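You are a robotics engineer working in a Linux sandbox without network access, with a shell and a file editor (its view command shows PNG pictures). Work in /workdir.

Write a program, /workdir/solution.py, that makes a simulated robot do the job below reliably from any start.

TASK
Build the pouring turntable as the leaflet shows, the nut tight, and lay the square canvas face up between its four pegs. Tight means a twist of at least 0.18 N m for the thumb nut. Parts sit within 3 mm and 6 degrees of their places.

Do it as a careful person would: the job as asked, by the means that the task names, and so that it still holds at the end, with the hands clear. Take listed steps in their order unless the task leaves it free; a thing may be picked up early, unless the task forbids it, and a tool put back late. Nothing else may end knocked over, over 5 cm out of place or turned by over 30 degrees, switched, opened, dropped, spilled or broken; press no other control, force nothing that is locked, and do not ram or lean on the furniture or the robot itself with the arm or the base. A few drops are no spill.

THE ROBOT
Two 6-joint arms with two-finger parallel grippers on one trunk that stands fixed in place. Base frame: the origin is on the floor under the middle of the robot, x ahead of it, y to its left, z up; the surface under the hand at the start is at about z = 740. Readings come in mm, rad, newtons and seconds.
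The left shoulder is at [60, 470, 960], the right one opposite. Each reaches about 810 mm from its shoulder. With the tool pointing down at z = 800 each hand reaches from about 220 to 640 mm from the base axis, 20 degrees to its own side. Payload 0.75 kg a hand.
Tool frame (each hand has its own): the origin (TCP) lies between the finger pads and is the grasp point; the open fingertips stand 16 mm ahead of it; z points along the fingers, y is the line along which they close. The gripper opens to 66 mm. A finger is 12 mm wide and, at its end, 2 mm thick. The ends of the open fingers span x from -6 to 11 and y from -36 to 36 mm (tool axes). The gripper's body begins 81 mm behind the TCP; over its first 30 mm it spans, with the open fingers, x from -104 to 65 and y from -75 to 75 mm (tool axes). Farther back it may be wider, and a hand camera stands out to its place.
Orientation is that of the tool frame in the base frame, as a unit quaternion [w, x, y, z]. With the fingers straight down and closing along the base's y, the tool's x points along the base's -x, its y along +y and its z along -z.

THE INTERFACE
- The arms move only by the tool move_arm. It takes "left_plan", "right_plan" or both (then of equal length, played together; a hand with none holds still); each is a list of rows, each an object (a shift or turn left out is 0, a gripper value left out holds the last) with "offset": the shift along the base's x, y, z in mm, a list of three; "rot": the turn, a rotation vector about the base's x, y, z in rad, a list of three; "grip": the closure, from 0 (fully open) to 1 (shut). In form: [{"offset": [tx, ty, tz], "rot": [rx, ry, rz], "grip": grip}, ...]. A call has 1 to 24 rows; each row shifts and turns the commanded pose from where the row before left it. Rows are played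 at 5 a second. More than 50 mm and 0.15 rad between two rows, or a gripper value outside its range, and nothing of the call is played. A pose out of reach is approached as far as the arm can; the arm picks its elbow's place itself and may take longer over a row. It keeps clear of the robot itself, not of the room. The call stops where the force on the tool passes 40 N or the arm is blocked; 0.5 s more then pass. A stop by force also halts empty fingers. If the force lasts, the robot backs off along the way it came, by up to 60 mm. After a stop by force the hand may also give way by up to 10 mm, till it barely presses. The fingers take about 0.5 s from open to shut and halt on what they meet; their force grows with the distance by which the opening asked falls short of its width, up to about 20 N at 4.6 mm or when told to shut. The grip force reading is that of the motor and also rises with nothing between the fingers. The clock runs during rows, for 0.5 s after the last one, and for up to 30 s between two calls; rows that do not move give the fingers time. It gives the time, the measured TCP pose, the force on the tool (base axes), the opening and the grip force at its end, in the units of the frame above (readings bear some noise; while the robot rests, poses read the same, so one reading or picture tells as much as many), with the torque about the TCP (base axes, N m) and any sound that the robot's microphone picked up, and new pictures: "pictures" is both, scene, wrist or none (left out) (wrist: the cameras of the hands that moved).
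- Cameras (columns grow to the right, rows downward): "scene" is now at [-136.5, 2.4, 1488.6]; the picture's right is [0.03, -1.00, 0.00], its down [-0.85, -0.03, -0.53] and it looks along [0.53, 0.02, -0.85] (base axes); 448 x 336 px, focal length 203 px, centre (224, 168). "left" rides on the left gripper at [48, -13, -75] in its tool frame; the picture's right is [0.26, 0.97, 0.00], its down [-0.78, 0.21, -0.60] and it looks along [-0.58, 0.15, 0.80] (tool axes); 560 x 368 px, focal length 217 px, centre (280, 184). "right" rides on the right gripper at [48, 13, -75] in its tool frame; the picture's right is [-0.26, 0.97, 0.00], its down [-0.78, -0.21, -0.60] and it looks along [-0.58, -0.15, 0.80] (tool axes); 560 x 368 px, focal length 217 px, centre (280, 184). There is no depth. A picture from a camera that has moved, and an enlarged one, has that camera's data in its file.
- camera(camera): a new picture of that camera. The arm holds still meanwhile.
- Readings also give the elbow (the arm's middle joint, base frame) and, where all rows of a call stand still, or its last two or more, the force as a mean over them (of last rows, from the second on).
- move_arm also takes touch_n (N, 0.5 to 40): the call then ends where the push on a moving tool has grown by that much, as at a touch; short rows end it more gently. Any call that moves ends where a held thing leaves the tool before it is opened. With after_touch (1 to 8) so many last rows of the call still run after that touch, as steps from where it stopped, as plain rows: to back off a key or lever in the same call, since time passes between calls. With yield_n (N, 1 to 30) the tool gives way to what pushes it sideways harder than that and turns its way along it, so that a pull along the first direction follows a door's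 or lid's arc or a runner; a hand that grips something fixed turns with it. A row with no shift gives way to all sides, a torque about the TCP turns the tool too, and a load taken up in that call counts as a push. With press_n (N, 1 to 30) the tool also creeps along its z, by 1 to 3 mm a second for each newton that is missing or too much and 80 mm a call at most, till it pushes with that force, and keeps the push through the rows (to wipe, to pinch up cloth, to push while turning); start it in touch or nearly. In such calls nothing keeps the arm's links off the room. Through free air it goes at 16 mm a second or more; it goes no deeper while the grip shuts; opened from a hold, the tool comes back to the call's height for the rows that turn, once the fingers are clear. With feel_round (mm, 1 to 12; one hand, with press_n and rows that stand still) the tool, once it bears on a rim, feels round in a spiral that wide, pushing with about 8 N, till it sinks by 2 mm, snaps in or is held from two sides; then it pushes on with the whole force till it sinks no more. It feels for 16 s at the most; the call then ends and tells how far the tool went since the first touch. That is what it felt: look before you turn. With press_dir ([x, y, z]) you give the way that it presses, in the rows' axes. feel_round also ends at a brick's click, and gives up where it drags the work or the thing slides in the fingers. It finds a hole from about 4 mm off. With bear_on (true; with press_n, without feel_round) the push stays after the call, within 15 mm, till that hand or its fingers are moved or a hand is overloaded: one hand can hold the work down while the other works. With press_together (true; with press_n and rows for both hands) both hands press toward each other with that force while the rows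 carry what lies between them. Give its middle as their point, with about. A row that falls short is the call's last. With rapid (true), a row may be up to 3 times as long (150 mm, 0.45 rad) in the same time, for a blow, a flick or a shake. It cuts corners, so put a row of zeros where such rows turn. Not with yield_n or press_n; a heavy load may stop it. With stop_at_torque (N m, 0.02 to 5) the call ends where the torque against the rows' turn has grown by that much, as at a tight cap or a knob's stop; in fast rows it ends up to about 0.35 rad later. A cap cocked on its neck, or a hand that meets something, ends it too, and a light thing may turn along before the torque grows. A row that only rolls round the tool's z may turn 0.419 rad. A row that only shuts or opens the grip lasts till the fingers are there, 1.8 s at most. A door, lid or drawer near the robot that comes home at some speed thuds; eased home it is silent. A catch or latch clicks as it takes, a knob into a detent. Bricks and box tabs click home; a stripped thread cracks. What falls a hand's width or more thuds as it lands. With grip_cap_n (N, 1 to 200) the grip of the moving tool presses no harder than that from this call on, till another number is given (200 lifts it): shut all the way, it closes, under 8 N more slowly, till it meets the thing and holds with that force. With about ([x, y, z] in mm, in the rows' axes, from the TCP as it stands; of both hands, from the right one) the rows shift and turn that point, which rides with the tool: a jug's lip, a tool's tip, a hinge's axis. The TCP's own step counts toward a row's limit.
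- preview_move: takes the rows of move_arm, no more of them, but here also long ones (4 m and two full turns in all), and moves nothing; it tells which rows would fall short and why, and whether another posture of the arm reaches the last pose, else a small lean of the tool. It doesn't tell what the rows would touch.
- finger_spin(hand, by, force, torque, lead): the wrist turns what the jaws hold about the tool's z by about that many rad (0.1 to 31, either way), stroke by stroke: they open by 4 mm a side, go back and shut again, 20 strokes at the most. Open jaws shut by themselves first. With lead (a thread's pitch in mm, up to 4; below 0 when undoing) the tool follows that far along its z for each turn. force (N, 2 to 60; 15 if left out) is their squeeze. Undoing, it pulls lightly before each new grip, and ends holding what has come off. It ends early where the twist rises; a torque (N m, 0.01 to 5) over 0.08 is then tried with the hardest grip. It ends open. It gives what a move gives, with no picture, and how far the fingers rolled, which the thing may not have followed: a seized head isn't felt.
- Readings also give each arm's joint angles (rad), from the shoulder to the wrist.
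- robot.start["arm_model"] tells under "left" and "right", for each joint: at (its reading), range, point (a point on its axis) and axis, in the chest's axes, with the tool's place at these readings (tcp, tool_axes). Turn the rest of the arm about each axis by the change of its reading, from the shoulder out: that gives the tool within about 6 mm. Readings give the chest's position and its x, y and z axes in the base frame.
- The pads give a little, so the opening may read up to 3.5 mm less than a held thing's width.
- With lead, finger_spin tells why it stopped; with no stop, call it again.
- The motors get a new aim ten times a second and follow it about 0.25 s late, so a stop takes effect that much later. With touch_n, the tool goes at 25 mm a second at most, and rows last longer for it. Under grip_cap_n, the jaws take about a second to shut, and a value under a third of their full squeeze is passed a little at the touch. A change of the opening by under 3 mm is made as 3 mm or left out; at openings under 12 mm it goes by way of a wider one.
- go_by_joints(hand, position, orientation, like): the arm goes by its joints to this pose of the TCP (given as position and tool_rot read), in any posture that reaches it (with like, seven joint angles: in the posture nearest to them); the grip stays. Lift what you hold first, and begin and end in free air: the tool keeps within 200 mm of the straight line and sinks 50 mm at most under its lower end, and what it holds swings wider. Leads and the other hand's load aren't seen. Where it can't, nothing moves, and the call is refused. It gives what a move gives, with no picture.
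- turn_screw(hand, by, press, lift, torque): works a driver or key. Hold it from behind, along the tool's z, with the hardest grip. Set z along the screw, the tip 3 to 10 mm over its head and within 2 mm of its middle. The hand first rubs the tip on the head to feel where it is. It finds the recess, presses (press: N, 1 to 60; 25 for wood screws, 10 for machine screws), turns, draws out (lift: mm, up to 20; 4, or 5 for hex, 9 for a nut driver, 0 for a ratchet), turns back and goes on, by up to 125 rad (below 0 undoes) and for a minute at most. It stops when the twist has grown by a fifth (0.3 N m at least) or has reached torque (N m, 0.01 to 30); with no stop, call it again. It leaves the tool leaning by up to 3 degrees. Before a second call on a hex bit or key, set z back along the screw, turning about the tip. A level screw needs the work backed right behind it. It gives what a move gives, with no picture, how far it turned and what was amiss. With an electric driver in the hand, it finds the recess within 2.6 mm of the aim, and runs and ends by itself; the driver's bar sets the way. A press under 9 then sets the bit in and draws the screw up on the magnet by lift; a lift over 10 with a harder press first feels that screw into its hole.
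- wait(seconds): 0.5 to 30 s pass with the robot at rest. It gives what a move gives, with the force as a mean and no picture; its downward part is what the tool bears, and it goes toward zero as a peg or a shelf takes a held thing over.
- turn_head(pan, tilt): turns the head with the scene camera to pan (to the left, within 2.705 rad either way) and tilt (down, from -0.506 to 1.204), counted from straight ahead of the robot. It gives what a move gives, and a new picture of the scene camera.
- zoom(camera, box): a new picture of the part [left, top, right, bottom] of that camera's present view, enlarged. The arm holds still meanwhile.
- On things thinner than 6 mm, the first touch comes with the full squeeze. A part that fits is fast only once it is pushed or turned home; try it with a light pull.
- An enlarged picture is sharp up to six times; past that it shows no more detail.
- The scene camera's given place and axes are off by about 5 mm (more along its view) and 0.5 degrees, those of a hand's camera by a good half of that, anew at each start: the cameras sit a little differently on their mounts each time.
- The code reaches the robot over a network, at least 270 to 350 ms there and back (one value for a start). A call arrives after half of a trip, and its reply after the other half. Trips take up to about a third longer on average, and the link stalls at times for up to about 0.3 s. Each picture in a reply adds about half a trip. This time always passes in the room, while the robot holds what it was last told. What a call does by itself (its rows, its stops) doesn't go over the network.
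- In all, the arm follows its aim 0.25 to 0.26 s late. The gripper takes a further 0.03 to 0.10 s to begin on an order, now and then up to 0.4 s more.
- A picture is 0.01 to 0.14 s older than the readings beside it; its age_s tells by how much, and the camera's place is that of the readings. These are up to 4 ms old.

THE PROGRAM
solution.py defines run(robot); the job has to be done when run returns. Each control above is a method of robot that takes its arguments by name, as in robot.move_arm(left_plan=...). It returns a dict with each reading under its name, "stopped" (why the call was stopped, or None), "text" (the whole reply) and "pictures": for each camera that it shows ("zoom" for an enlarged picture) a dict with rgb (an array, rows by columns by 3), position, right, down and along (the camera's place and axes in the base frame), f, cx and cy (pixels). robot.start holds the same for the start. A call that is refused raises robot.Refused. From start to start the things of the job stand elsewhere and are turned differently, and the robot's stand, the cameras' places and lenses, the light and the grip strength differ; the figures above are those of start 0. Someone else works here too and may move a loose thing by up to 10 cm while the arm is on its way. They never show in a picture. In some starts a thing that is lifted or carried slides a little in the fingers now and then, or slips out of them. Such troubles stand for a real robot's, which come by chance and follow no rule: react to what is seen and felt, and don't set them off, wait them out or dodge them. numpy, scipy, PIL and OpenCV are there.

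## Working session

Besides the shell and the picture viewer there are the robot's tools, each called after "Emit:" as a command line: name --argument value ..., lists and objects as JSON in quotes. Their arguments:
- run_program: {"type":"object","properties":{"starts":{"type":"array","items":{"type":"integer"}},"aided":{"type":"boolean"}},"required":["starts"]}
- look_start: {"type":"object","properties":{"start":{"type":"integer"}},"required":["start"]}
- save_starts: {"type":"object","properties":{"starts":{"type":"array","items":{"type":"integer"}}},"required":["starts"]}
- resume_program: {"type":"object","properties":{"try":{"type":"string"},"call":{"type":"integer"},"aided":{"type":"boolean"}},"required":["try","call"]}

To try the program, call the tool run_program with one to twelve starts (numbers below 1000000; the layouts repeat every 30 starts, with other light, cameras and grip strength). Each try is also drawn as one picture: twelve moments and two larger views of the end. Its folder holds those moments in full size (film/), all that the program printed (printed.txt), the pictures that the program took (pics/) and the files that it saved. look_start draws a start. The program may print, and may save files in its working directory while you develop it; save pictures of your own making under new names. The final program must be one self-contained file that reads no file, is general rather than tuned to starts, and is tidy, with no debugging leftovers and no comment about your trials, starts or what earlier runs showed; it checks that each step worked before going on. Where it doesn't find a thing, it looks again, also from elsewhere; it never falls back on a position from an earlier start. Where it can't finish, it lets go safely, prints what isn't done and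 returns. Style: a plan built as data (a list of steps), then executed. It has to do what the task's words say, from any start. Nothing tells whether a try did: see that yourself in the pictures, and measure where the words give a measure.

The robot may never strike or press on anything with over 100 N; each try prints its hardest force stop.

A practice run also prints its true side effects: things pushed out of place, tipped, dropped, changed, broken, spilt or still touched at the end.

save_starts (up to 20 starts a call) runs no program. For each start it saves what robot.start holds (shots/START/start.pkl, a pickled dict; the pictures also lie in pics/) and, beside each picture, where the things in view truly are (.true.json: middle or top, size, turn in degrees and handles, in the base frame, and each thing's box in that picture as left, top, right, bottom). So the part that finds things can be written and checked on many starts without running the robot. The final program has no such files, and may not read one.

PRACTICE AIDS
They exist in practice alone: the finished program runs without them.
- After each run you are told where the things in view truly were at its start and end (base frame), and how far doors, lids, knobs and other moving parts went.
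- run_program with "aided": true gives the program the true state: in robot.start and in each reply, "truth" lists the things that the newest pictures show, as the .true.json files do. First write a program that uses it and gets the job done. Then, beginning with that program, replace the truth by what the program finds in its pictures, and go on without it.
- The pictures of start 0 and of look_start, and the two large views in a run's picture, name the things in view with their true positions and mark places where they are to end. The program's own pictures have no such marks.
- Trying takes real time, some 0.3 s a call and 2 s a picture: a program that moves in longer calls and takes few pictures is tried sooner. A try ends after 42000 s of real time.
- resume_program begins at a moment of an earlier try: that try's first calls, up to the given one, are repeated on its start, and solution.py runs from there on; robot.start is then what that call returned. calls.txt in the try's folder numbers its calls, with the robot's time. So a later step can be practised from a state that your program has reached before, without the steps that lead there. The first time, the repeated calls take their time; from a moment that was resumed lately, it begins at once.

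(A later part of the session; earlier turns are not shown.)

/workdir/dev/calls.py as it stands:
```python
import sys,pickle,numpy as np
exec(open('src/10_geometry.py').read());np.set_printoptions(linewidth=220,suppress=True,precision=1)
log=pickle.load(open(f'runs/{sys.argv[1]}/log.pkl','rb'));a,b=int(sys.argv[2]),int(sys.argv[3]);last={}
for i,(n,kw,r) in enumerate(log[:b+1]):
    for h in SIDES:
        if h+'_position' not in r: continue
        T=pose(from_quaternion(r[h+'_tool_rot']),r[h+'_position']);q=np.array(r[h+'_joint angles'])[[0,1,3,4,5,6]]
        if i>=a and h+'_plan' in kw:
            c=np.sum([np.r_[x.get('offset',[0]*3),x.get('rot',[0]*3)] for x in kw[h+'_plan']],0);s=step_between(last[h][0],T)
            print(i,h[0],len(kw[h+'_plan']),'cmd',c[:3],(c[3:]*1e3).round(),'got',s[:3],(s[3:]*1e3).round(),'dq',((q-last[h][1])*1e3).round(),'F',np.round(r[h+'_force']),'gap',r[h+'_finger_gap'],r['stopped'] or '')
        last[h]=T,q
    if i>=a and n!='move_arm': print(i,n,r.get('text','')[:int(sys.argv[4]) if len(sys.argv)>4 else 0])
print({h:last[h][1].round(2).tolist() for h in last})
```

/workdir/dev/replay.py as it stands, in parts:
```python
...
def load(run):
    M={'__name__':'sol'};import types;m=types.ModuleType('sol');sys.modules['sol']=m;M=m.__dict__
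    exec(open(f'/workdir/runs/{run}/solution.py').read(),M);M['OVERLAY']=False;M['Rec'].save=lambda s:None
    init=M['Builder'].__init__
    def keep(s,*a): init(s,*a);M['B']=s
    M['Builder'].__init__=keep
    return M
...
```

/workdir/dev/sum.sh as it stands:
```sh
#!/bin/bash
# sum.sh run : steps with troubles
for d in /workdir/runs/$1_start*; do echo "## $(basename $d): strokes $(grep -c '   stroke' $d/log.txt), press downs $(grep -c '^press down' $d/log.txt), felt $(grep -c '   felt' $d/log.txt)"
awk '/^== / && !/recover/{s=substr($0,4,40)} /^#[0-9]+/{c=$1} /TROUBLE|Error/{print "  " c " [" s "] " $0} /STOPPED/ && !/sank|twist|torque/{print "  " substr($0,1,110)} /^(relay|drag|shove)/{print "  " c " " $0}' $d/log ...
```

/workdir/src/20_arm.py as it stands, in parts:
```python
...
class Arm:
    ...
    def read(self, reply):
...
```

Emit:
run_program --starts '[4,6,7,8,9,11]' --aided true

```text
start 4: the program ran to its end; ended at 1083 s after 676 calls; force stops 0; side effects: none; picture: runs/042_start4/film.png
truly, at the start (base frame, mm): spindle foot middle [299.0, 42.0, 771.0], turned 170.0 degrees; thrust bearing middle [209.0, 186.0, 745.0], turned -177.0 degrees; turntable hub middle [427.0, 100.0, 765.0], turned -170.0 degrees; blue cross arm middle [280.0, -203.0, 747.0], turned -84.0 degrees; steel washer middle [480.0, -96.0, 757.0], turned -86.0 degrees; canvas peg middle [360.0, -123.0, 763.0], turned -94.0 degrees; canvas peg middle [356.0, -178.0, 763.0], turned -94.0 degrees; canvas peg middle [352.0, -233.0, 763.0], turned -94.0 degrees; canvas peg middle [315.0, -346.0, 759.0], turned 127.0 degrees; square blank canvas middle [415.0, 253.0, 788.0], turned -115.0 degrees; thumb nut middle [474.0, -170.0, 753.0],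 turned 104.0 degrees; washer board middle [482.0, -126.0, 748.0], turned -86.0 degrees; peg block middle [354.0, -205.0, 748.0], turned -94.0 degrees; leaflet middle [676.0, 50.0, 873.0], turned -75.0 degrees
truly, at the end (base frame, mm): spindle foot middle [298.0, 43.0, 771.0], turned 170.0 degrees; thrust bearing middle [298.0, 43.0, 775.0], turned -153.0 degrees; turntable hub middle [298.0, 44.0, 806.0], turned -111.0 degrees; blue cross arm middle [299.0, 44.0, 816.0], turned 25.0 degrees; pink cross arm middle [299.0, 44.0, 816.0], turned 115.0 degrees; steel washer middle [299.0, 43.0, 824.0], turned -85.0 degrees; canvas peg middle [225.0, 9.0, 830.0], turned -112.0 degrees; canvas peg middle [264.0, 118.0, 830.0], turned -10.0 degrees; canvas peg middle [334.0, -30.0, 830.0], turned -69.0 degrees; canvas peg middle [373.0, 79.0, 830.0], turned -117.0 degrees; square blank canvas middle [299.0, 44.0, 844.0], turned -155.0 degrees; canvas stand block middle [417.0, 250.0, 760.0], turned -115.0 degrees; peg block middle [352.0, -207.0, 748.0], turned -95.0 degrees; washer board middle [483.0, -129.0, 748.0], turned -85.0 degrees
The nut is tight at 0.34 N m.
The turntable is built and the canvas lies on it.
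cpu 40

start 6: the program ran to its end; ended at 1115 s after 722 calls; force stops 0; side effects: none; picture: runs/042_start6/film.png
truly, at the start (base frame, mm): spindle foot middle [361.0, 11.0, 771.0], turned -86.0 degrees; thrust bearing middle [284.0, 332.0, 745.0], turned -14.0 degrees; turntable hub middle [230.0, 147.0, 765.0], turned 124.0 degrees; blue cross arm middle [269.0, -238.0, 747.0], turned -86.0 degrees; steel washer middle [443.0, -156.0, 757.0], turned -91.0 degrees; canvas peg middle [349.0, -132.0, 763.0], turned -86.0 degrees; canvas peg middle [352.0, -187.0, 763.0], turned -86.0 degrees; canvas peg middle [355.0, -242.0, 763.0], turned -86.0 degrees; canvas peg middle [440.0, -373.0, 759.0], turned 158.0 degrees; square blank canvas middle [393.0, 249.0, 788.0], turned -79.0 degrees; thumb nut middle [442.0, -211.0, 753.0], turned -91.0 degrees; peg block middle [354.0, -214.0, 748.0], turned -86.0 degrees; washer board middle [442.0, -186.0, 748.0], turned -91.0 degrees; canvas stand block middle [393.0, 249.0, 760.0], turned -79.0 degrees; leaflet middle [627.0, 54.0, 873.0], turned -100.0 degrees
truly, at the end (base frame, mm): spindle foot middle [360.0, 11.0, 771.0], turned -86.0 degrees; thrust bearing middle [360.0, 11.0, 775.0], turned 122.0 degrees; turntable hub middle [360.0, 11.0, 806.0], turned -122.0 degrees; blue cross arm middle [361.0, 11.0, 816.0], turned 25.0 degrees; pink cross arm middle [361.0, 12.0, 816.0], turned -65.0 degrees; canvas peg middle [286.0, -24.0, 830.0], turned -61.0 degrees; canvas peg middle [325.0, 85.0, 830.0], turned 164.0 degrees; canvas peg middle [396.0, -62.0, 830.0], turned 0.0 degrees; canvas peg middle [434.0, 46.0, 830.0], turned -86.0 degrees; square blank canvas middle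 [360.0, 12.0, 844.0], turned -64.0 degrees; canvas stand block middle [393.0, 249.0, 760.0], turned -79.0 degrees; peg block middle [352.0, -215.0, 748.0], turned -86.0 degrees; washer board middle [442.0, -186.0, 748.0], turned -91.0 degrees
The nut is tight at 0.30 N m.
The turntable is built and the canvas lies on it.
cpu 40

start 7: the program ran to its end; ended at 1134 s after 717 calls; force stops 0; side effects: none; picture: runs/042_start7/film.png
truly, at the start (base frame, mm): spindle foot middle [494.0, -16.0, 771.0], turned 106.0 degrees; thrust bearing middle [340.0, 126.0, 745.0], turned 94.0 degrees; turntable hub middle [249.0, 140.0, 765.0], turned -72.0 degrees; blue cross arm middle [330.0, -223.0, 747.0], turned -92.0 degrees; pink cross arm middle [357.0, -432.0, 747.0], turned 152.0 degrees; canvas peg middle [415.0, -165.0, 763.0], turned -91.0 degrees; canvas peg middle [414.0, -220.0, 763.0], turned -91.0 degrees; canvas peg middle [413.0, -275.0, 763.0], turned -91.0 degrees; canvas peg middle [412.0, -330.0, 763.0], turned -91.0 degrees; square blank canvas middle [475.0, 261.0, 788.0], turned -109.0 degrees; peg block middle [413.0, -248.0, 748.0], turned -91.0 degrees; washer board middle [552.0, -219.0, 748.0], turned -107.0 degrees
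truly, at the end (base frame, mm): spindle foot middle [386.0, -13.0, 771.0], turned 105.0 degrees; thrust bearing middle [386.0, -13.0, 775.0], turned -104.0 degrees; turntable hub middle [386.0, -13.0, 806.0], turned -58.0 degrees; blue cross arm middle [385.0, -14.0, 816.0], turned 24.0 degrees; pink cross arm middle [385.0, -14.0, 816.0], turned 113.0 degrees; steel washer middle [385.0, -13.0, 824.0], turned -65.0 degrees; canvas peg middle [460.0, 19.0, 830.0], turned -141.0 degrees; canvas peg middle [353.0, 61.0, 830.0], turned 160.0 degrees; canvas peg middle [311.0, -47.0, 830.0], turned -97.0 degrees; canvas peg middle [417.0, -89.0, 830.0], turned 6.0 degrees; square blank canvas middle [385.0, -13.0, 844.0], turned -157.0 degrees; thumb nut middle [386.0, -13.0, 830.0], turned 87.0 degrees; peg block middle [411.0, -249.0, 748.0], turned -91.0 degrees; canvas stand block middle [477.0, 258.0, 760.0], turned -109.0 degrees; washer board middle [552.0, -219.0, 748.0], turned -107.0 degrees
The nut is tight at 0.28 N m.
The turntable is built and the canvas lies on it.
cpu 38

start 8: the program ran to its end; ended at 1232 s after 780 calls; force stops 0; side effects: none; picture: runs/042_start8/film.png
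truly, at the start (base frame, mm): spindle foot middle [341.0, 27.0, 771.0], turned -83.0 degrees; thrust bearing middle [379.0, 201.0, 745.0], turned 112.0 degrees; turntable hub middle [272.0, 154.0, 765.0], turned -102.0 degrees; blue cross arm middle [271.0, -212.0, 747.0], turned -89.0 degrees; steel washer middle [492.0, -113.0, 757.0], turned -107.0 degrees; canvas peg middle [332.0, -110.0, 763.0], turned -87.0 degrees; canvas peg middle [335.0, -164.0, 763.0], turned -87.0 degrees; canvas peg middle [337.0, -219.0, 763.0], turned -87.0 degrees; canvas peg middle [321.0, -337.0, 759.0], turned 17.0 degrees; square blank canvas middle [390.0, 304.0, 788.0], turned -65.0 degrees; thumb nut middle [453.0, -157.0, 753.0], turned -174.0 degrees; peg block middle [336.0, -192.0, 748.0], turned -87.0 degrees; washer board middle [483.0, -142.0, 748.0], turned -107.0 degrees; canvas stand block middle [390.0, 304.0, 760.0], turned -65.0 degrees; leaflet middle [701.0, 172.0, 873.0], turned -83.0 degrees
truly, at the end (base frame, mm): spindle foot middle [340.0, 29.0, 771.0], turned -83.0 degrees; thrust bearing middle [340.0, 29.0, 775.0], turned 171.0 degrees; turntable hub middle [340.0, 29.0, 806.0], turned 73.0 degrees; blue cross arm middle [339.0, 30.0, 816.0], turned 28.0 degrees; pink cross arm middle [339.0, 30.0, 816.0], turned 118.0 degrees; canvas peg middle [301.0, 102.0, 830.0], turned -133.0 degrees; canvas peg middle [267.0, -9.0, 830.0], turned -104.0 degrees; canvas peg middle [411.0, 68.0, 830.0], turned 90.0 degrees; canvas peg middle [378.0, -43.0, 830.0], turned 134.0 degrees; square blank canvas middle [339.0, 29.0, 844.0], turned -62.0 degrees; canvas stand block middle [391.0, 309.0, 760.0], turned -67.0 degrees; peg block middle [334.0,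 -194.0, 748.0], turned -87.0 degrees; washer board middle [479.0, -139.0, 748.0], turned -108.0 degrees
Trying to put the pink arm across it: the pink arm is not where it should be.
The nut is tight at 0.29 N m.
Trying to put a peg into the second hole of the pink arm: the peg is not where it should be.
The turntable is built and the canvas lies on it.
cpu 44

start 9: the program ran to its end; ended at 10850 s after 7116 calls; force stops 0; side effects: none; picture: runs/042_start9/film.png
truly, at the start (base frame, mm): spindle foot middle [462.0, 21.0, 771.0], turned 62.0 degrees; thrust bearing middle [404.0, 161.0, 745.0], turned -53.0 degrees; turntable hub middle [309.0, 249.0, 765.0], turned 4.0 degrees; blue cross arm middle [313.0, -167.0, 747.0], turned -89.0 degrees; pink cross arm middle [259.0, -175.0, 747.0], turned -92.0 degrees; steel washer middle [542.0, -134.0, 757.0], turned -89.0 degrees; canvas peg middle [415.0, -133.0, 763.0], turned -95.0 degrees; canvas peg middle [410.0, -187.0, 763.0], turned -95.0 degrees; canvas peg middle [404.0, -242.0, 763.0], turned -95.0 degrees; canvas peg middle [458.0, -371.0, 759.0], turned -109.0 degrees; square blank canvas middle [463.0, 273.0, 788.0], turned -113.0 degrees; thumb nut middle [543.0, -203.0, 753.0], turned -44.0 degrees; peg block middle [407.0, -215.0, 748.0], turned -95.0 degrees; washer board middle [542.0, -164.0, 748.0], turned -89.0 degrees; canvas stand block middle [463.0, 273.0, 760.0], turned -113.0 degrees
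truly, at the end (base frame, mm): spindle foot middle [289.0, 66.0, 771.0], turned 63.0 degrees; turntable hub middle [289.0, 66.0, 806.0], turned 151.0 degrees; blue cross arm middle [288.0, 66.0, 816.0], turned 12.0 degrees; pink cross arm middle [288.0, 66.0, 816.0], turned 103.0 degrees; canvas peg middle [417.0, -136.0, 763.0], turned -96.0 degrees; canvas peg middle [413.0, -192.0, 763.0], turned -96.0 degrees; canvas peg middle [406.0, -245.0, 763.0], turned -96.0 degrees; canvas peg middle [458.0, -371.0, 759.0], turned -109.0 degrees; square blank canvas middle [463.0, 273.0, 788.0], turned -113.0 degrees; thumb nut middle [290.0, 66.0, 830.0], turned 168.0 degrees; canvas stand block middle [463.0, 273.0, 760.0], turned -113.0 degrees; peg block middle [409.0, -219.0, 748.0], turned -96.0 degrees; washer board middle [543.0, -167.0, 748.0], turned -89.0 degrees
Trying to set the thumb nut on the stud: the right hand was stopped: stopped in row 5 (right hand): the held thing left the tool; the commanded pose is now the measured one.
Trying to set the thumb nut on the stud: the right hand was stopped: stopped in row 5 (right hand): the held thing left the tool; the commanded pose is now the measured one.
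Trying to screw the thumb nut tight: the nut does not get tight.
Trying to screw the thumb nut tight: the nut does not get tight.
Trying to screw the thumb nut tight: the nut does not get tight.
Trying to screw the thumb nut tight: the nut does not get tight.
Trying to screw the thumb nut tight: the nut does not get tight.
Trying to screw the thumb nut tight: the nut does not get tight.
Not done: screw the thumb nut tight; put a peg into the first hole of the blue arm; put a peg into the second hole of the blue arm; put a peg into the first hole of the pink arm; put a peg into the second hole of the pink arm; lay the canvas between the pegs
cpu 111

start 11: the program ran to its end; ended at 1073 s after 706 calls; force stops 0; side effects: none; picture: runs/042_start11/film.png
truly, at the start (base frame, mm): spindle foot middle [436.0, 18.0, 771.0], turned -85.0 degrees; thrust bearing middle [554.0, 99.0, 745.0], turned -160.0 degrees; turntable hub middle [464.0, 175.0, 765.0], turned 87.0 degrees; blue cross arm middle [378.0, -225.0, 747.0], turned 91.0 degrees; pink cross arm middle [316.0, -228.0, 747.0], turned -96.0 degrees; steel washer middle [575.0, -46.0, 757.0], turned -68.0 degrees; canvas peg middle [450.0, -167.0, 763.0], turned -94.0 degrees; canvas peg middle [446.0, -222.0, 763.0], turned -94.0 degrees; canvas peg middle [442.0, -277.0, 763.0], turned -94.0 degrees; canvas peg middle [439.0, -332.0, 763.0], turned -94.0 degrees; square blank canvas middle [508.0, 318.0, 788.0], turned -70.0 degrees; thumb nut middle [583.0, -94.0, 753.0], turned 61.0 degrees; peg block middle [444.0, -249.0, 748.0], turned -94.0 degrees; washer board middle [586.0, -73.0, 748.0], turned -68.0 degrees; canvas stand block middle [508.0, 318.0, 760.0], turned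 -70.0 degrees
truly, at the end (base frame, mm): spindle foot middle [363.0, -21.0, 771.0], turned -85.0 degrees; turntable hub middle [363.0, -21.0, 806.0], turned 155.0 degrees; blue cross arm middle [363.0, -21.0, 816.0], turned 17.0 degrees; pink cross arm middle [363.0, -22.0, 816.0], turned 107.0 degrees; canvas peg middle [284.0, -46.0, 830.0], turned -59.0 degrees; canvas peg middle [338.0, 56.0, 830.0], turned -17.0 degrees; canvas peg middle [387.0, -100.0, 830.0], turned -63.0 degrees; canvas peg middle [441.0, 3.0, 830.0], turned 117.0 degrees; square blank canvas middle [362.0, -22.0, 844.0], turned -73.0 degrees; canvas stand block middle [508.0, 318.0, 760.0], turned -70.0 degrees; peg block middle [441.0, -254.0, 748.0], turned -94.0 degrees
The nut is tight at 0.27 N m.
The turntable is built and the canvas lies on it.
cpu 41
```

```bash
cd /workdir; awk '/== set the thumb nut/{p=1} p' runs/042_start9/log.txt | grep -v "scene:" | cut -c1-230 | head -64
```

```text
== set the thumb nut on the stud nut
move nut right 1.92 lean 0.0
#226 pic49 right: *nut 0.64/0.6(4.5,1.0,0.4)
#232 pic50 right: *nut 0.65/0.8(4.6,1.0,0.3)
#237 STOPPED stopped in row 5 (right hand): the held thing left the tool; the commanded pose is now the measured one
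!! TROUBLE the right hand was stopped: stopped in row 5 (right hand): the held thing left the tool; the commanded pose is now the measured one
== recover
  merit 0.73
  discover nut [ 549. -202.  748.] (4.2,1.2,0.5)
== set the thumb nut on the stud nut
move nut right 1.91 lean 0.0
#249 pic55 right: *nut 0.64/0.7(3.7,0.9,0.4)
#255 pic56 right: *nut 0.65/0.8(3.7,1.0,0.3)
#261 STOPPED stopped in row 5 (right hand): the held thing left the tool; the commanded pose is now the measured one
!! TROUBLE the right hand was stopped: stopped in row 5 (right hand): the held thing left the tool; the commanded pose is now the measured one
== recover
  merit 0.75
  discover nut [ 533. -184.  748.] (3.4,1.5,0.5)
== set the thumb nut on the stud nut
move nut right 1.87 lean 0.0
#273 pic61 right: *nut 0.64/0.5(2.6,1.4,0.5)
#276 pic62 right: *nut 0.64/0.7(2.7,1.5,0.4)
#282 pic63 right: *foot 0.60/0.3(3.6,1.8,0.7), *hub 0.35/0.7(3.4,1.8,1.1), *nut 0.57/0.9(4.9,2.2,1.2)
#286 pic64 right: *foot 0.64/0.4(3.6,1.9,0.7), *hub! 0.00/0.0(3.4,1.9,1.1), *nut 0.60/0.5(5.2,2.5,0.9)
   lower 2 | 5.3 e0.1 F0 | 4.4 e1.0 F0 | 0.9 e0.3 F0 | 0.3 e0.3 F2 | -3.2 e0.5 F1
#298 pic65 right: *foot 0.71/0.7(3.6,1.8,0.7), *hub! 0.00/0.0(4.3,2.7,0.1), *nut 0.72/0.3(4.8,2.9,1.2)
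   miss [ 0.27 -0.61 -2.91]
#302 pic66 right: *foot 0.68/0.6(3.7,2.0,0.7), *hub! 0.00/0.0(4.4,2.0,1.1)
#303 pic67 right: foot 0.73/0.8(3.8,2.0,0.8), *nut 0.63/0.7(4.8,2.2,2.4)
   gauge nut [0.63 0.63 0.63] [0.04 0.14 1.43] (4.8,2.1,2.6)
== screw the thumb nut tight nut
tighten left 0.05
#306 pic68 right: *foot 0.68/0.4(3.6,2.1,0.8), *pink arm 0.81/1.1(4.6,3.1,0.7)
#311 pic69 right: *foot 0.71/0.4(3.6,2.1,0.8), *pink arm 0.88/1.1(4.7,3.0,0.7)
#320 pic70 left: *foot 0.79/1.6(3.7,2.1,0.8), *nut 0.78/0.5(5.0,2.2,1.5)
#324 pic71 left: *foot 0.77/1.1(3.8,2.1,0.7), *nut 0.73/0.6(5.0,2.3,1.4)
#335 pic72 left: *foot 0.65/0.9(3.9,2.3,0.7), *nut 0.79/0.9(5.1,2.6,1.3)
   nut [0.38 0.43 0.22] hub:[289, 43, 806] y-66 t0 blue arm:[289, 42, 816] y26 t0 nut:[289, 43, 830] y156 t180 tool [ 2.9  -3.88 24.07] friction 0.04
   stroke 24.4 tool [293.17  47.93 841.96] | 0.04 g24.4 | 0.14 g24.4 | 0.10 g24.4 | 0.15 g24.4 | 0.09 g24.4 | 0.10 g24.4 | 0.12 g24.4 | 0.14 g24.4 | 0.06 g24.4 | 0.04 g24.4 | 0.09 g24.4 | 0.04 g24.4 | 0.09 g24.4
#365 pic73 left: *foot 0.73/0.4(3.9,2.3,0.7), *nut 0.73/2.3(4.3,3.0,0.2)
   nut [ 0.28 -0.12 -0.92] hub:[290, 42, 806] y-68 t0 blue arm:[289, 43, 816] y23 t0 nut:[290, 42, 830] y-147 t180 tool [-2.39 -3.51 28.58] friction 0.01
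   stroke 24.4 tool [293.96  47.11 841.71] | 0.04 g24.4 | 0.09 g24.4 | 0.13 g24.4 | 0.10 g24.4 | 0.13 g24.4 | 0.10 g24.4 | 0.07 g24.4 | 0.08 g24.4 | 0.06 g24.4 | 0.14 g24.4 | 0.06 g24.4 | 0.07 g24.4 | 0.10 g24.4
#392 pic74 left: blue arm 0.77/4.2, hub! 0.27/0.8, *foot 0.69/0.7(3.9,2.3,0.7), *nut 0.73/2.0(4.3,3.1,0.6)
   nut [ 0.22 -0.1  -0.54] hub:[290, 43, 806] y-70 t0 blue arm:[289, 43, 816] y22 t0 nut:[290, 42, 830] y-107 t180 tool [ 0.32 -1.38 28.34] friction 0.11
   stroke 24.4 tool [294.74  47.27 839.99] | 0.05 g24.4 | 0.07 g24.4 | 0.09 g24.4 | 0.12 g24.4 | 0.12 g24.4 | 0.12 g24.4 | 0.03 g24.4 | 0.12 g24.4 | 0.10 g24.4 | 0.14 g24.4 | 0.10 g24.4 | 0.11 g24.4 | 0.07 g24.4
#418 pic75 left: *foot 0.68/1.3(4.0,2.3,0.7), *nut 0.71/1.8(3.9,2.4,1.1)
   nut [ 0.33  0.03 -0.01] hub:[290, 43, 806] y-72 t0 blue arm:[289, 43, 816] y23 t0 nut:[291, 43, 830] y-59 t180 tool [-0.13 -3.49 27.06] friction 0.07
   stroke 24.4 tool [294.32  47.02 842.41] | -0.00 g24.4 | 0.03 g24.4 | 0.05 g24.4 | 0.05 g24.4 | 0.08 g24.4 | 0.12 g24.4 | 0.06 g24.4 | 0.09 g24.4 | 0.06 g24.4 | 0.08 g24.4 | 0.08 g24.4 | 0.05 g24.4 | 0.07 g24.4
#444 pic76 left: blue arm 0.77/4.6, hub! 0.30/0.5, *foot 0.69/0.6(3.9,2.4,0.7), *nut 0.69/2.8(4.7,3.3,0.3)
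   nut [ 0.16 -0.14 -0.74] hub:[290, 43, 806] y-74 t0 blue arm:[289, 43, 816] y21 t0 nut:[290, 42, 830] y-13 t180 tool [-0.01 -1.65 29.79] friction 0.06
   stroke 24.4 tool [294.56  47.16 841.27] | 0.09 g24.4 | 0.04 g24.4 | 0.09 g24.4 | 0.07 g24.4 | 0.09 g24.4 | 0.07 g24.4 | 0.07 g24.4 | 0.10 g24.4 | 0.07 g24.4 | 0.00 g24.4 | 0.04 g24.4 | 0.08 g24.4 | 0.09 g24.4
#470 pic77 left: hub! 0.29/0.8, *foot 0.69/1.2(3.9,2.4,0.8), *nut 0.74/0.8(4.6,2.4,1.1)
   nut [ 0.1  -0.02  0.03] hub:[290, 43, 806] y-76 t0 blue arm:[289, 43, 816] y22 t0 nut:[290, 43, 830] y31 t180 tool [-0.45 -2.61 27.33] friction 0.12
   stroke 24.4 tool [294.61  47.35 840.28] | 0.08 g24.4 | 0.02 g24.4 | 0.04 g24.4 | 0.02 g24.4 | 0.05 g24.4 | 0.06 g24.4 | 0.08 g24.4 | 0.05 g24.4 | 0.04 g24.4 | 0.07 g24.4 | 0.09 g24.4 | 0.01 g24.4 | 0.03 g24.4
#501 pic78 left: pink arm 0.61/5.2, *foot 0.68/1.3(3.9,2.4,0.8), *nut 0.68/2.5(3.9,2.4,0.6)
   nut [ 0.27 -0.14 -0.51] hub:[290, 43, 806] y-77 t0 blue arm:[289, 44, 816] y21 t0 nut:[291, 43, 830] y77 t180 tool [ 0.05 -1.6  26.94] friction 0.04
   stroke 24.4 tool [294.68  48.1  842.26] | 0.02 g24.4 | 0.03 g24.4 | 0.03 g24.4 | 0.08 g24.4 | 0.09 g24.4 | 0.01 g24.4 | 0.01 g24.4 | 0.01 g24.4 | 0.09 g24.4 | 0.04 g24.4 | 0.08 g24.4 | 0.03 g24.4 | 0.08 g24.4
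#525 pic79 left: pink arm 0.68/5.0, *foot 0.70/0.7(3.9,2.5,0.8), *nut 0.66/2.8(4.6,2.4,0.4)
   nut [-0.   -0.21 -0.68] hub:[290, 43, 806] y-79 t0 blue arm:[290, 44, 816] y21 t0 nut:[290, 43, 830] y123 t180 tool [-1.06 -1.73 27.71] friction 0.05
   stroke 24.4 tool [294.58  47.06 842.02] | -0.00 g24.4 | 0.02 g24.4 | 0.05 g24.4 | 0.05 g24.4 | 0.05 g24.4 | 0.03 g24.4 | 0.04 g24.4 | 0.02 g24.4 | 0.06 g24.4 | 0.06 g24.4 | 0.04 g24.4 | 0.11 g24.4 | 0.05 g24.4
#550 pic80 left: pink arm 0.71/3.4, hub! 0.29/1.2, *foot 0.70/1.4(3.9,2.5,0.8), *nut 0.72/2.6(4.0,2.5,0.4)
   nut [ 0.33 -0.09 -0.64] hub:[290, 44, 806] y-80 t0 blue arm:[289, 44, 816] y22 t0 nut:[291, 43, 830] y165 t180 tool [ 0.8  -2.74 26.8 ] friction 0.07
   stroke 24.4 tool [294.79  47.12 840.73] | 0.09 g24.4 | 0.05 g24.4 | 0.00 g24.4 | 0.04 g24.4 | 0.03 g24.4 | 0.03 g24.4 | 0.03 g24.4 | 0.14 g24.4 | -0.01 g24.4 | 0.06 g24.4 | 0.11 g24.4 | 0.09 g24.4 | 0.06 g24.4
#579 pic81 left: pink arm 0.75/4.1, *foot 0.70/0.7(3.9,1.5,0.8), *nut 0.73/1.3(4.5,2.6,1.0)
```

```bash
cd /workdir && python3 dev/calls.py 042_start9 234 238 | cut -c1-190; python3 dev/calls.py 042_start9 258 262 | cut -c1-190;  python3 dev/calls.py 042_start9 278 281 | cut -c1-190; python3 - <<'E'
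import pickle
L=pickle.load(open('/workdir/runs/042_start9/log.pkl','rb'))
for i in (226,232,249,255,273,276):
    t=L[i][2]['truth'];t=t.get('things',[]) if isinstance(t,dict) else t
    print(i,[(x['centre'],x['yaw'],x.get('tilt')) for x in t if x['name']=='thumb nut'])
for i in (236,237,260,261): print(i,L[i][2]['clock'],L[i][2]['right_position'],L[i][2].get('sound'))
E
ls runs/042_start9/pics | sed -n 50,66p | tr '\n' ' '
```

```text
234 r 1 cmd [-0.6 -0.6 -4. ] [-3.  3. -0.] got [ 1.8  1.  -1.9] [ 6. -7. -0.] dq [  0.   3.   0.   0. -12.   0.] F [2. 1. 2.] gap 42.4 
235 r 1 cmd [-2.1 -1.5 -3.7] [-7. 10. -0.] got [-2.8 -1.5 -4.7] [-9. 12.  1.] dq [0. 9. 2. 0. 7. 0.] F [-3. -2.  3.] gap 42.4 
236 r 2 cmd [0 0 0] [0. 0. 0.] got [-1.5 -0.1 -1. ] [-0.  8.  0.] dq [ 0.  2. -2.  2.  3.  0.] F [-3. -2.  3.] gap 24.4 
237 r 5 cmd [ 5.1  3.2 52.8] [ 19. -32.   4.] got [ 2.1  1.2 36.2] [ 4. -5.  4.] dq [  0. -54. -21.   0.  70.   2.] F [7. 4. 0.] gap 0.0 stopped in row 5 (right hand): the held thing left th
238 l 1 cmd [ 1.  -0.2 -0.7] [-1.  2. -0.] got [ 0.8 -0.4 -0.4] [-0. -2. -0.] dq [ 0.  2.  0.  0. -4.  0.] F [-3.  0.  0.] gap 65.9 
{'left': [0.07, -0.27, 2.12, 0.0, 1.3, 0.07], 'right': [0.48, 0.92, 0.96, 0.07, 1.29, -0.05]}
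258 r 1 cmd [ 0.4 -0.1 -0.9] [-0. -2.  0.] got [ 0.2 -0.2 -0.9] [-1. -2. -0.] dq [ 0.  2. -2. -2. -2.  0.] F [-11.  -6.   2.] gap 42.4 
259 r 2 cmd [0 0 0] [0. 0. 0.] got [ 2.1 -0.2 -0.6] [ 2. -8.  2.] dq [ 0.  0.  0. -2. -8. -1.] F [-3. -2.  3.] gap 24.4 
260 r 5 cmd [ 4.1  2.7 51.7] [ 17. -27.   4.] got [-0.8 -0.4 34.3] [2. 2. 4.] dq [ -2. -56.  -9.   0.  66.   0.] F [ 0.  1. -5.] gap 24.4 
261 r 16 cmd [-266.4  246.    70.4] [-12.  37. 546.] got [-13.6  25.   83.8] [ 7. -6. 62.] dq [  51.  -96. -103.    2.  192.    0.] F [9. 6. 2.] gap 0.0 stopped in row 5 (right hand): the he
262 l 1 cmd [-0.7  0.1  0.2] [ 0.  0. -0.] got [0. 0. 0.] [0. 0. 0.] dq [0. 1. 0. 0. 0. 0.] F [1. 1. 1.] gap 65.9 
{'left': [0.08, -0.26, 2.12, 0.0, 1.3, 0.07], 'right': [0.52, 0.83, 0.86, 0.07, 1.47, -0.05]}
278 r 1 cmd [ 2.4  1.9 -2.4] [ 10. -12.   0.] got [ 2.8  2.4 -2.3] [ 12. -14.   1.] dq [  0.   6.   0.   4. -21.  -4.] F [-8. -5.  2.] gap 41.4 
279 r 2 cmd [0 0 0] [0. 0. 0.] got [ 1.5  0.7 -0.1] [ 4. -7. -2.] dq [-2.  0.  0.  0. -9.  0.] F [2. 2. 3.] gap 26.0 
280 r 5 cmd [ 4.6  3.9 52.3] [ 17. -30.   9.] got [-0.2 -0.2 33.2] [2. 0. 4.] dq [  0. -56. -11.   0.  67.   0.] F [ 1.  0. -5.] gap 26.0 
281 r 15 cmd [-249.5  225.3   71.1] [-24.  41. 542.] got [-242.5  227.1   88.2] [-10.  21. 550.] dq [ 606.  -39. -227.    5.  281.   75.] F [ -4. -10.   0.] gap 26.0 
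{'left': [0.07, -0.26, 2.12, 0.0, 1.3, 0.07], 'right': [1.12, 0.85, 0.8, 0.08, 1.52, 0.06]}
226 [([543.0, -203.0, 753.0], -44.0, 0)]
232 [([543.0, -203.0, 753.0], -44.0, 0)]
249 [([545.0, -203.0, 753.0], -38.0, 0)]
255 [([545.0, -203.0, 753.0], -38.0, 0)]
273 [([530.0, -186.0, 753.0], 126.0, 180)]
276 [([530.0, -186.0, 753.0], 126.0, 180)]
236 354.2 [544.0, -205.6, 765.4] None
237 356.8 [546.1, -204.4, 801.6] None
260 391.7 [549.1, -206.6, 800.3] None
261 394.1 [535.5, -181.6, 884.1] None
1000_left.png 1026_zoom.json 1026_zoom.png 1053_zoom.json 1053_zoom.png 1081_zoom.json 1081_zoom.png 1109_zoom.json 1109_zoom.png 1137_zoom.json 1137_zoom.png 113_left.json 113_left.png 1167_zoom.json 1167_zoom.png 117_left.json 117_left.png 
```

```bash
cd /workdir && ls runs/042_start9/pics/ | grep -E "^(255|276|273|303|335|286)_.*png"; ls runs/042_start11/pics | grep zoom.png | sed -n 20,24p; python3 - <<'E'
import cv2,numpy as np,glob
def crop(f,s=None):
    im=cv2.imread(f);return im
R='/workdir/runs/042_start9/pics/'
a=[cv2.imread(glob.glob(R+f'{n}_*.png')[0]) for n in (255,276,303,335)]
a[0]=cv2.resize(a[0][100:284,140:420],None,fx=2,fy=2,interpolation=cv2.INTER_CUBIC);a[1]=cv2.resize(a[1][100:284,140:420],None,fx=2,fy=2,interpolation=cv2.INTER_CUBIC)
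b=[cv2.imread(f) for f in sorted(glob.glob('/workdir/runs/041_start2/pics/*zoom.png'))[:2]]
a=[cv2.resize(x,(560,368)) for x in a+b]
cv2.imwrite('/tmp/m.png',np.vstack([np.hstack(a[i:i+2]) for i in (0,2,4)]))
E
```

```text
303_scene.png
284_zoom.png
309_zoom.png
312_zoom.png
329_zoom.png
360_zoom.pngTraceback (most recent call last):
  File "<stdin>", line 5, in <module>
IndexError: list index out of range
```

View /tmp/m.png

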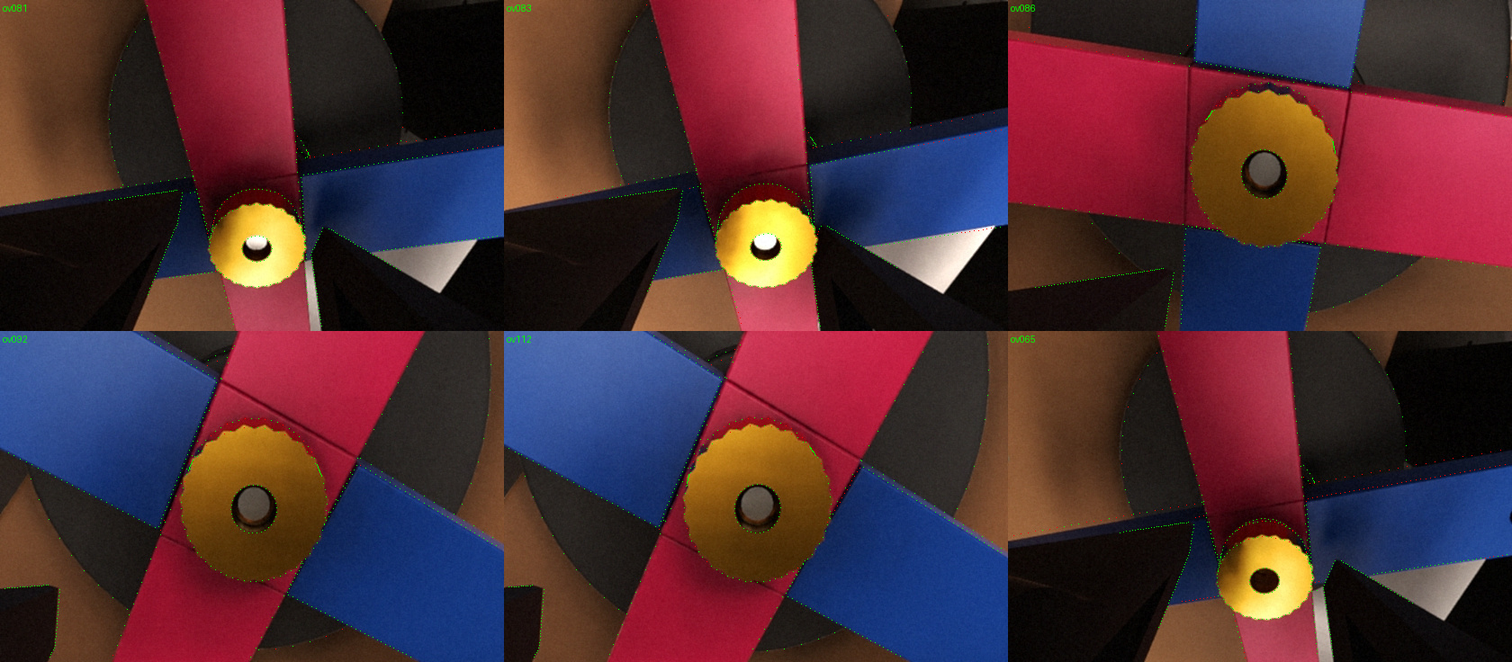

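```bash
cd /workdir && python3 - <<'E'
import cv2,numpy as np,glob
R='/workdir/runs/042_start9/'
a=[cv2.imread(R+f'ov{n:03d}.jpg') for n in (56,62,64,67,72)]
for i in (0,1): a[i]=cv2.resize(a[i][110:294,140:420],None,fx=2,fy=2,interpolation=cv2.INTER_CUBIC)
import re
L=open('/workdir/runs/042_start11/log.txt').read();k=L.index('== set the thumb');n=re.findall(r'pic(\d+)',L[k:])[3]
a.append(cv2.imread(f'/workdir/runs/042_start11/ov{int(n):03d}.jpg'))
a=[cv2.resize(x,(560,368)) for x in a]
cv2.imwrite('/tmp/m2.png',np.vstack([np.hstack(a[i:i+3]) for i in (0,3)]))
E
```

```text
(no output)
```

View /tmp/m2.png

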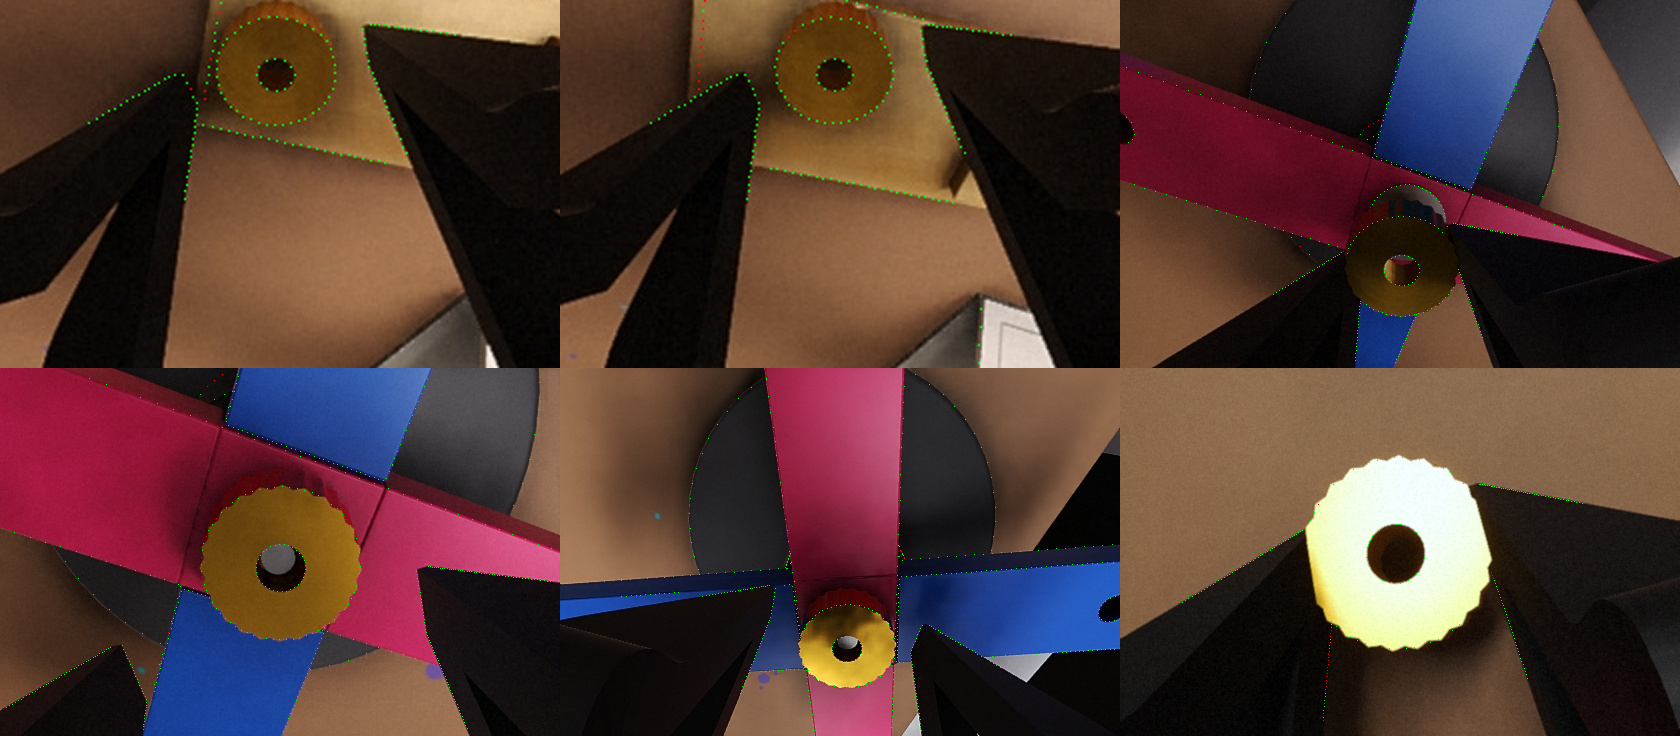

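```bash
cd /workdir && for s in 4 6 7 8 11; do echo "## $s"; awk '/== set the thumb nut/{p=1} /== screw/{p=0} p' runs/042_start$s/log.txt | grep -E "lower|miss|gauge|felt|relay" | cut -c1-170; grep -c "   stroke" runs/042_start$s/log.txt;  grep "   stroke" runs/042_start$s/log.txt | tail -1 | sed 's/tool \[[^]]*\]//; s/ g[0-9.]*//g' | cut -c1-200; done; dev/sum.sh 042 8 | grep -v "get tight"; grep -B6 "TROUBLE" runs/042_start8/log.txt | cut -c1-200
```

```text
## 4
   lower 2 | 2.2 e0.7 F1 | 0.2 e0.6 F5 | 0.2 e0.7 F5
   miss [ 0.11 -0.5  -0.14]
   gauge nut [0.54 0.54 0.54] [-0.09 -0.13  6.07] (-0.4,-5.8,-0.4)
10
   stroke 24.9  | 0.10 | 0.15 | 0.19 | 0.23 | 0.24 | 0.34 | 0.36
## 6
   lower 1 | 4.6 e0.6 F3 | 2.4 e0.2 F1 | 1.5 e1.1 F3 | 0.4 e0.8 F7
   miss [0.14 0.12 0.42]
   gauge nut [0.57 0.57 0.57] [0.24 0.02 6.24] (-2.3,3.9,-0.3)
10
   stroke 24.4  | 0.03 | 0.08 | 0.12 | 0.13 | 0.27 | 0.23 | 0.30 | 0.31
## 7
   lower 1 | 1.2 e1.2 F1 | 0.3 e0.1 F4 | 0.2 e0.2 F5
   miss [0.69 0.74 0.56]
   gauge nut [0.44 0.57 0.57] [0.28 0.17 7.39] (-4.5,1.0,0.7)
10
   stroke 24.6  | 0.03 | 0.03 | 0.00 | 0.01 | 0.10 | 0.10 | 0.11 | 0.15 | 0.15 | 0.24 | 0.24 | 0.28 | 0.33
## 8
   lower 2 | 1.3 e0.3 F2 | 0.4 e0.8 F2 | 0.4 e0.9 F3 | 0.4 e0.8 F3 | 0.3 e0.6 F5
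   miss [-0.12 -0.03  0.04]
   gauge nut [0.57 0.57 0.57] [-0.15  0.02  5.87] (4.2,-1.4,-0.5)
8
   stroke 24.5  | 0.04 | 0.12 | 0.10 | 0.10 | 0.20 | 0.15 | 0.16 | 0.09 | 0.20 | 0.16 | 0.14 | 0.28 | 0.16 | 0.26 | 0.16 | 0.29 | 0.29
## 11
relay right [ 320. -180.]
   lower 4 | 1.8 e0.2 F4 | 0.3 e0.6 F5
   miss [-0.91  0.63  0.45]
   lower 3 | 2.6 e3.8 F3 | 0.8 e0.9 F4 | 0.6 e0.8 F6
   miss [-0.79  0.38  0.25]
   gauge nut [0.52 0.53 0.53] [-0.43  0.14  5.22] (-1.7,-1.9,-0.9)
9
   stroke 24.1  | 0.14 | 0.23 | 0.24 | 0.27 | 0.34
## 042_start11: strokes 9, press downs 0, felt 2
  #107 shove left [-53.72 -25.55   0.  ]
  #229 relay right [ 320. -180.]
## 042_start4: strokes 10, press downs 0, felt 1
  #134 drag right [65.83  0.    0.  ]
## 042_start6: strokes 10, press downs 1, felt 0
  #135 drag right [64.9  0.   0. ]
## 042_start7: strokes 10, press downs 0, felt 2
  #108 shove right [-109.48    4.18    0.  ]
## 042_start8: strokes 8, press downs 0, felt 4
  #124 drag right [62.24  0.    0.  ]
  #147 [put the pink arm across it pink arm] !! TROUBLE the pink arm is not where it should be
  #162 drag right [54.07  0.    0.  ]
  #657 [put a peg into the second hole of the pi] !! TROUBLE the peg is not where it should be
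## 042_start9: strokes 240, press downs 0, felt 1
  #97 shove left [-177.77   16.68    0.  ]
  #237 STOPPED stopped in row 5 (right hand): the held thing left the tool; the commanded pose is now the measur
  #237 [set the thumb nut on the stud nut] !! TROUBLE the right hand was stopped: stopped in row 5 (right hand): the held thing left the tool; the commanded pose is now the measured one
  #261 STOPPED stopped in row 5 (right hand): the held thing left the tool; the commanded pose is now the measur
  #261 [set the thumb nut on the stud nut] !! TROUBLE the right hand was stopped: stopped in row 5 (right hand): the held thing left the tool; the commanded pose is now the measured one
== put the pink arm across it pink arm
drag right [62.24  0.    0.  ]
#128 pic32 right: *pink arm 0.50/0.6(3.9,-43.3,-0.0)
#132 pic33 right: *pink arm 0.47/0.4(4.0,-43.4,0.0)
#146 pic34 right: *pink arm! 0.04/1.7(70.6,-38.4,-0.0)
#147 pic35 right: *pink arm! 0.02/2.1(70.6,-38.4,-0.0)
!! TROUBLE the pink arm is not where it should be
--
#654 pic98 right: *peg 0.61/0.8(4.8,-1.4,0.7)
   gauge peg [0.61 0.61 0.61 0.   0.  ] [-0.58 -0.11  0.14] (4.8,-1.3,0.6)
== put a peg into the second hole of the pink arm peg
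move peg right 0.66 lean 0.0
#656 pic99 right: *peg! 0.17/2.0(17.6,170.6,3.9)
#657 pic100 right: *peg! 0.06/1.2(17.6,170.6,3.9)
!! TROUBLE the peg is not where it should be
```

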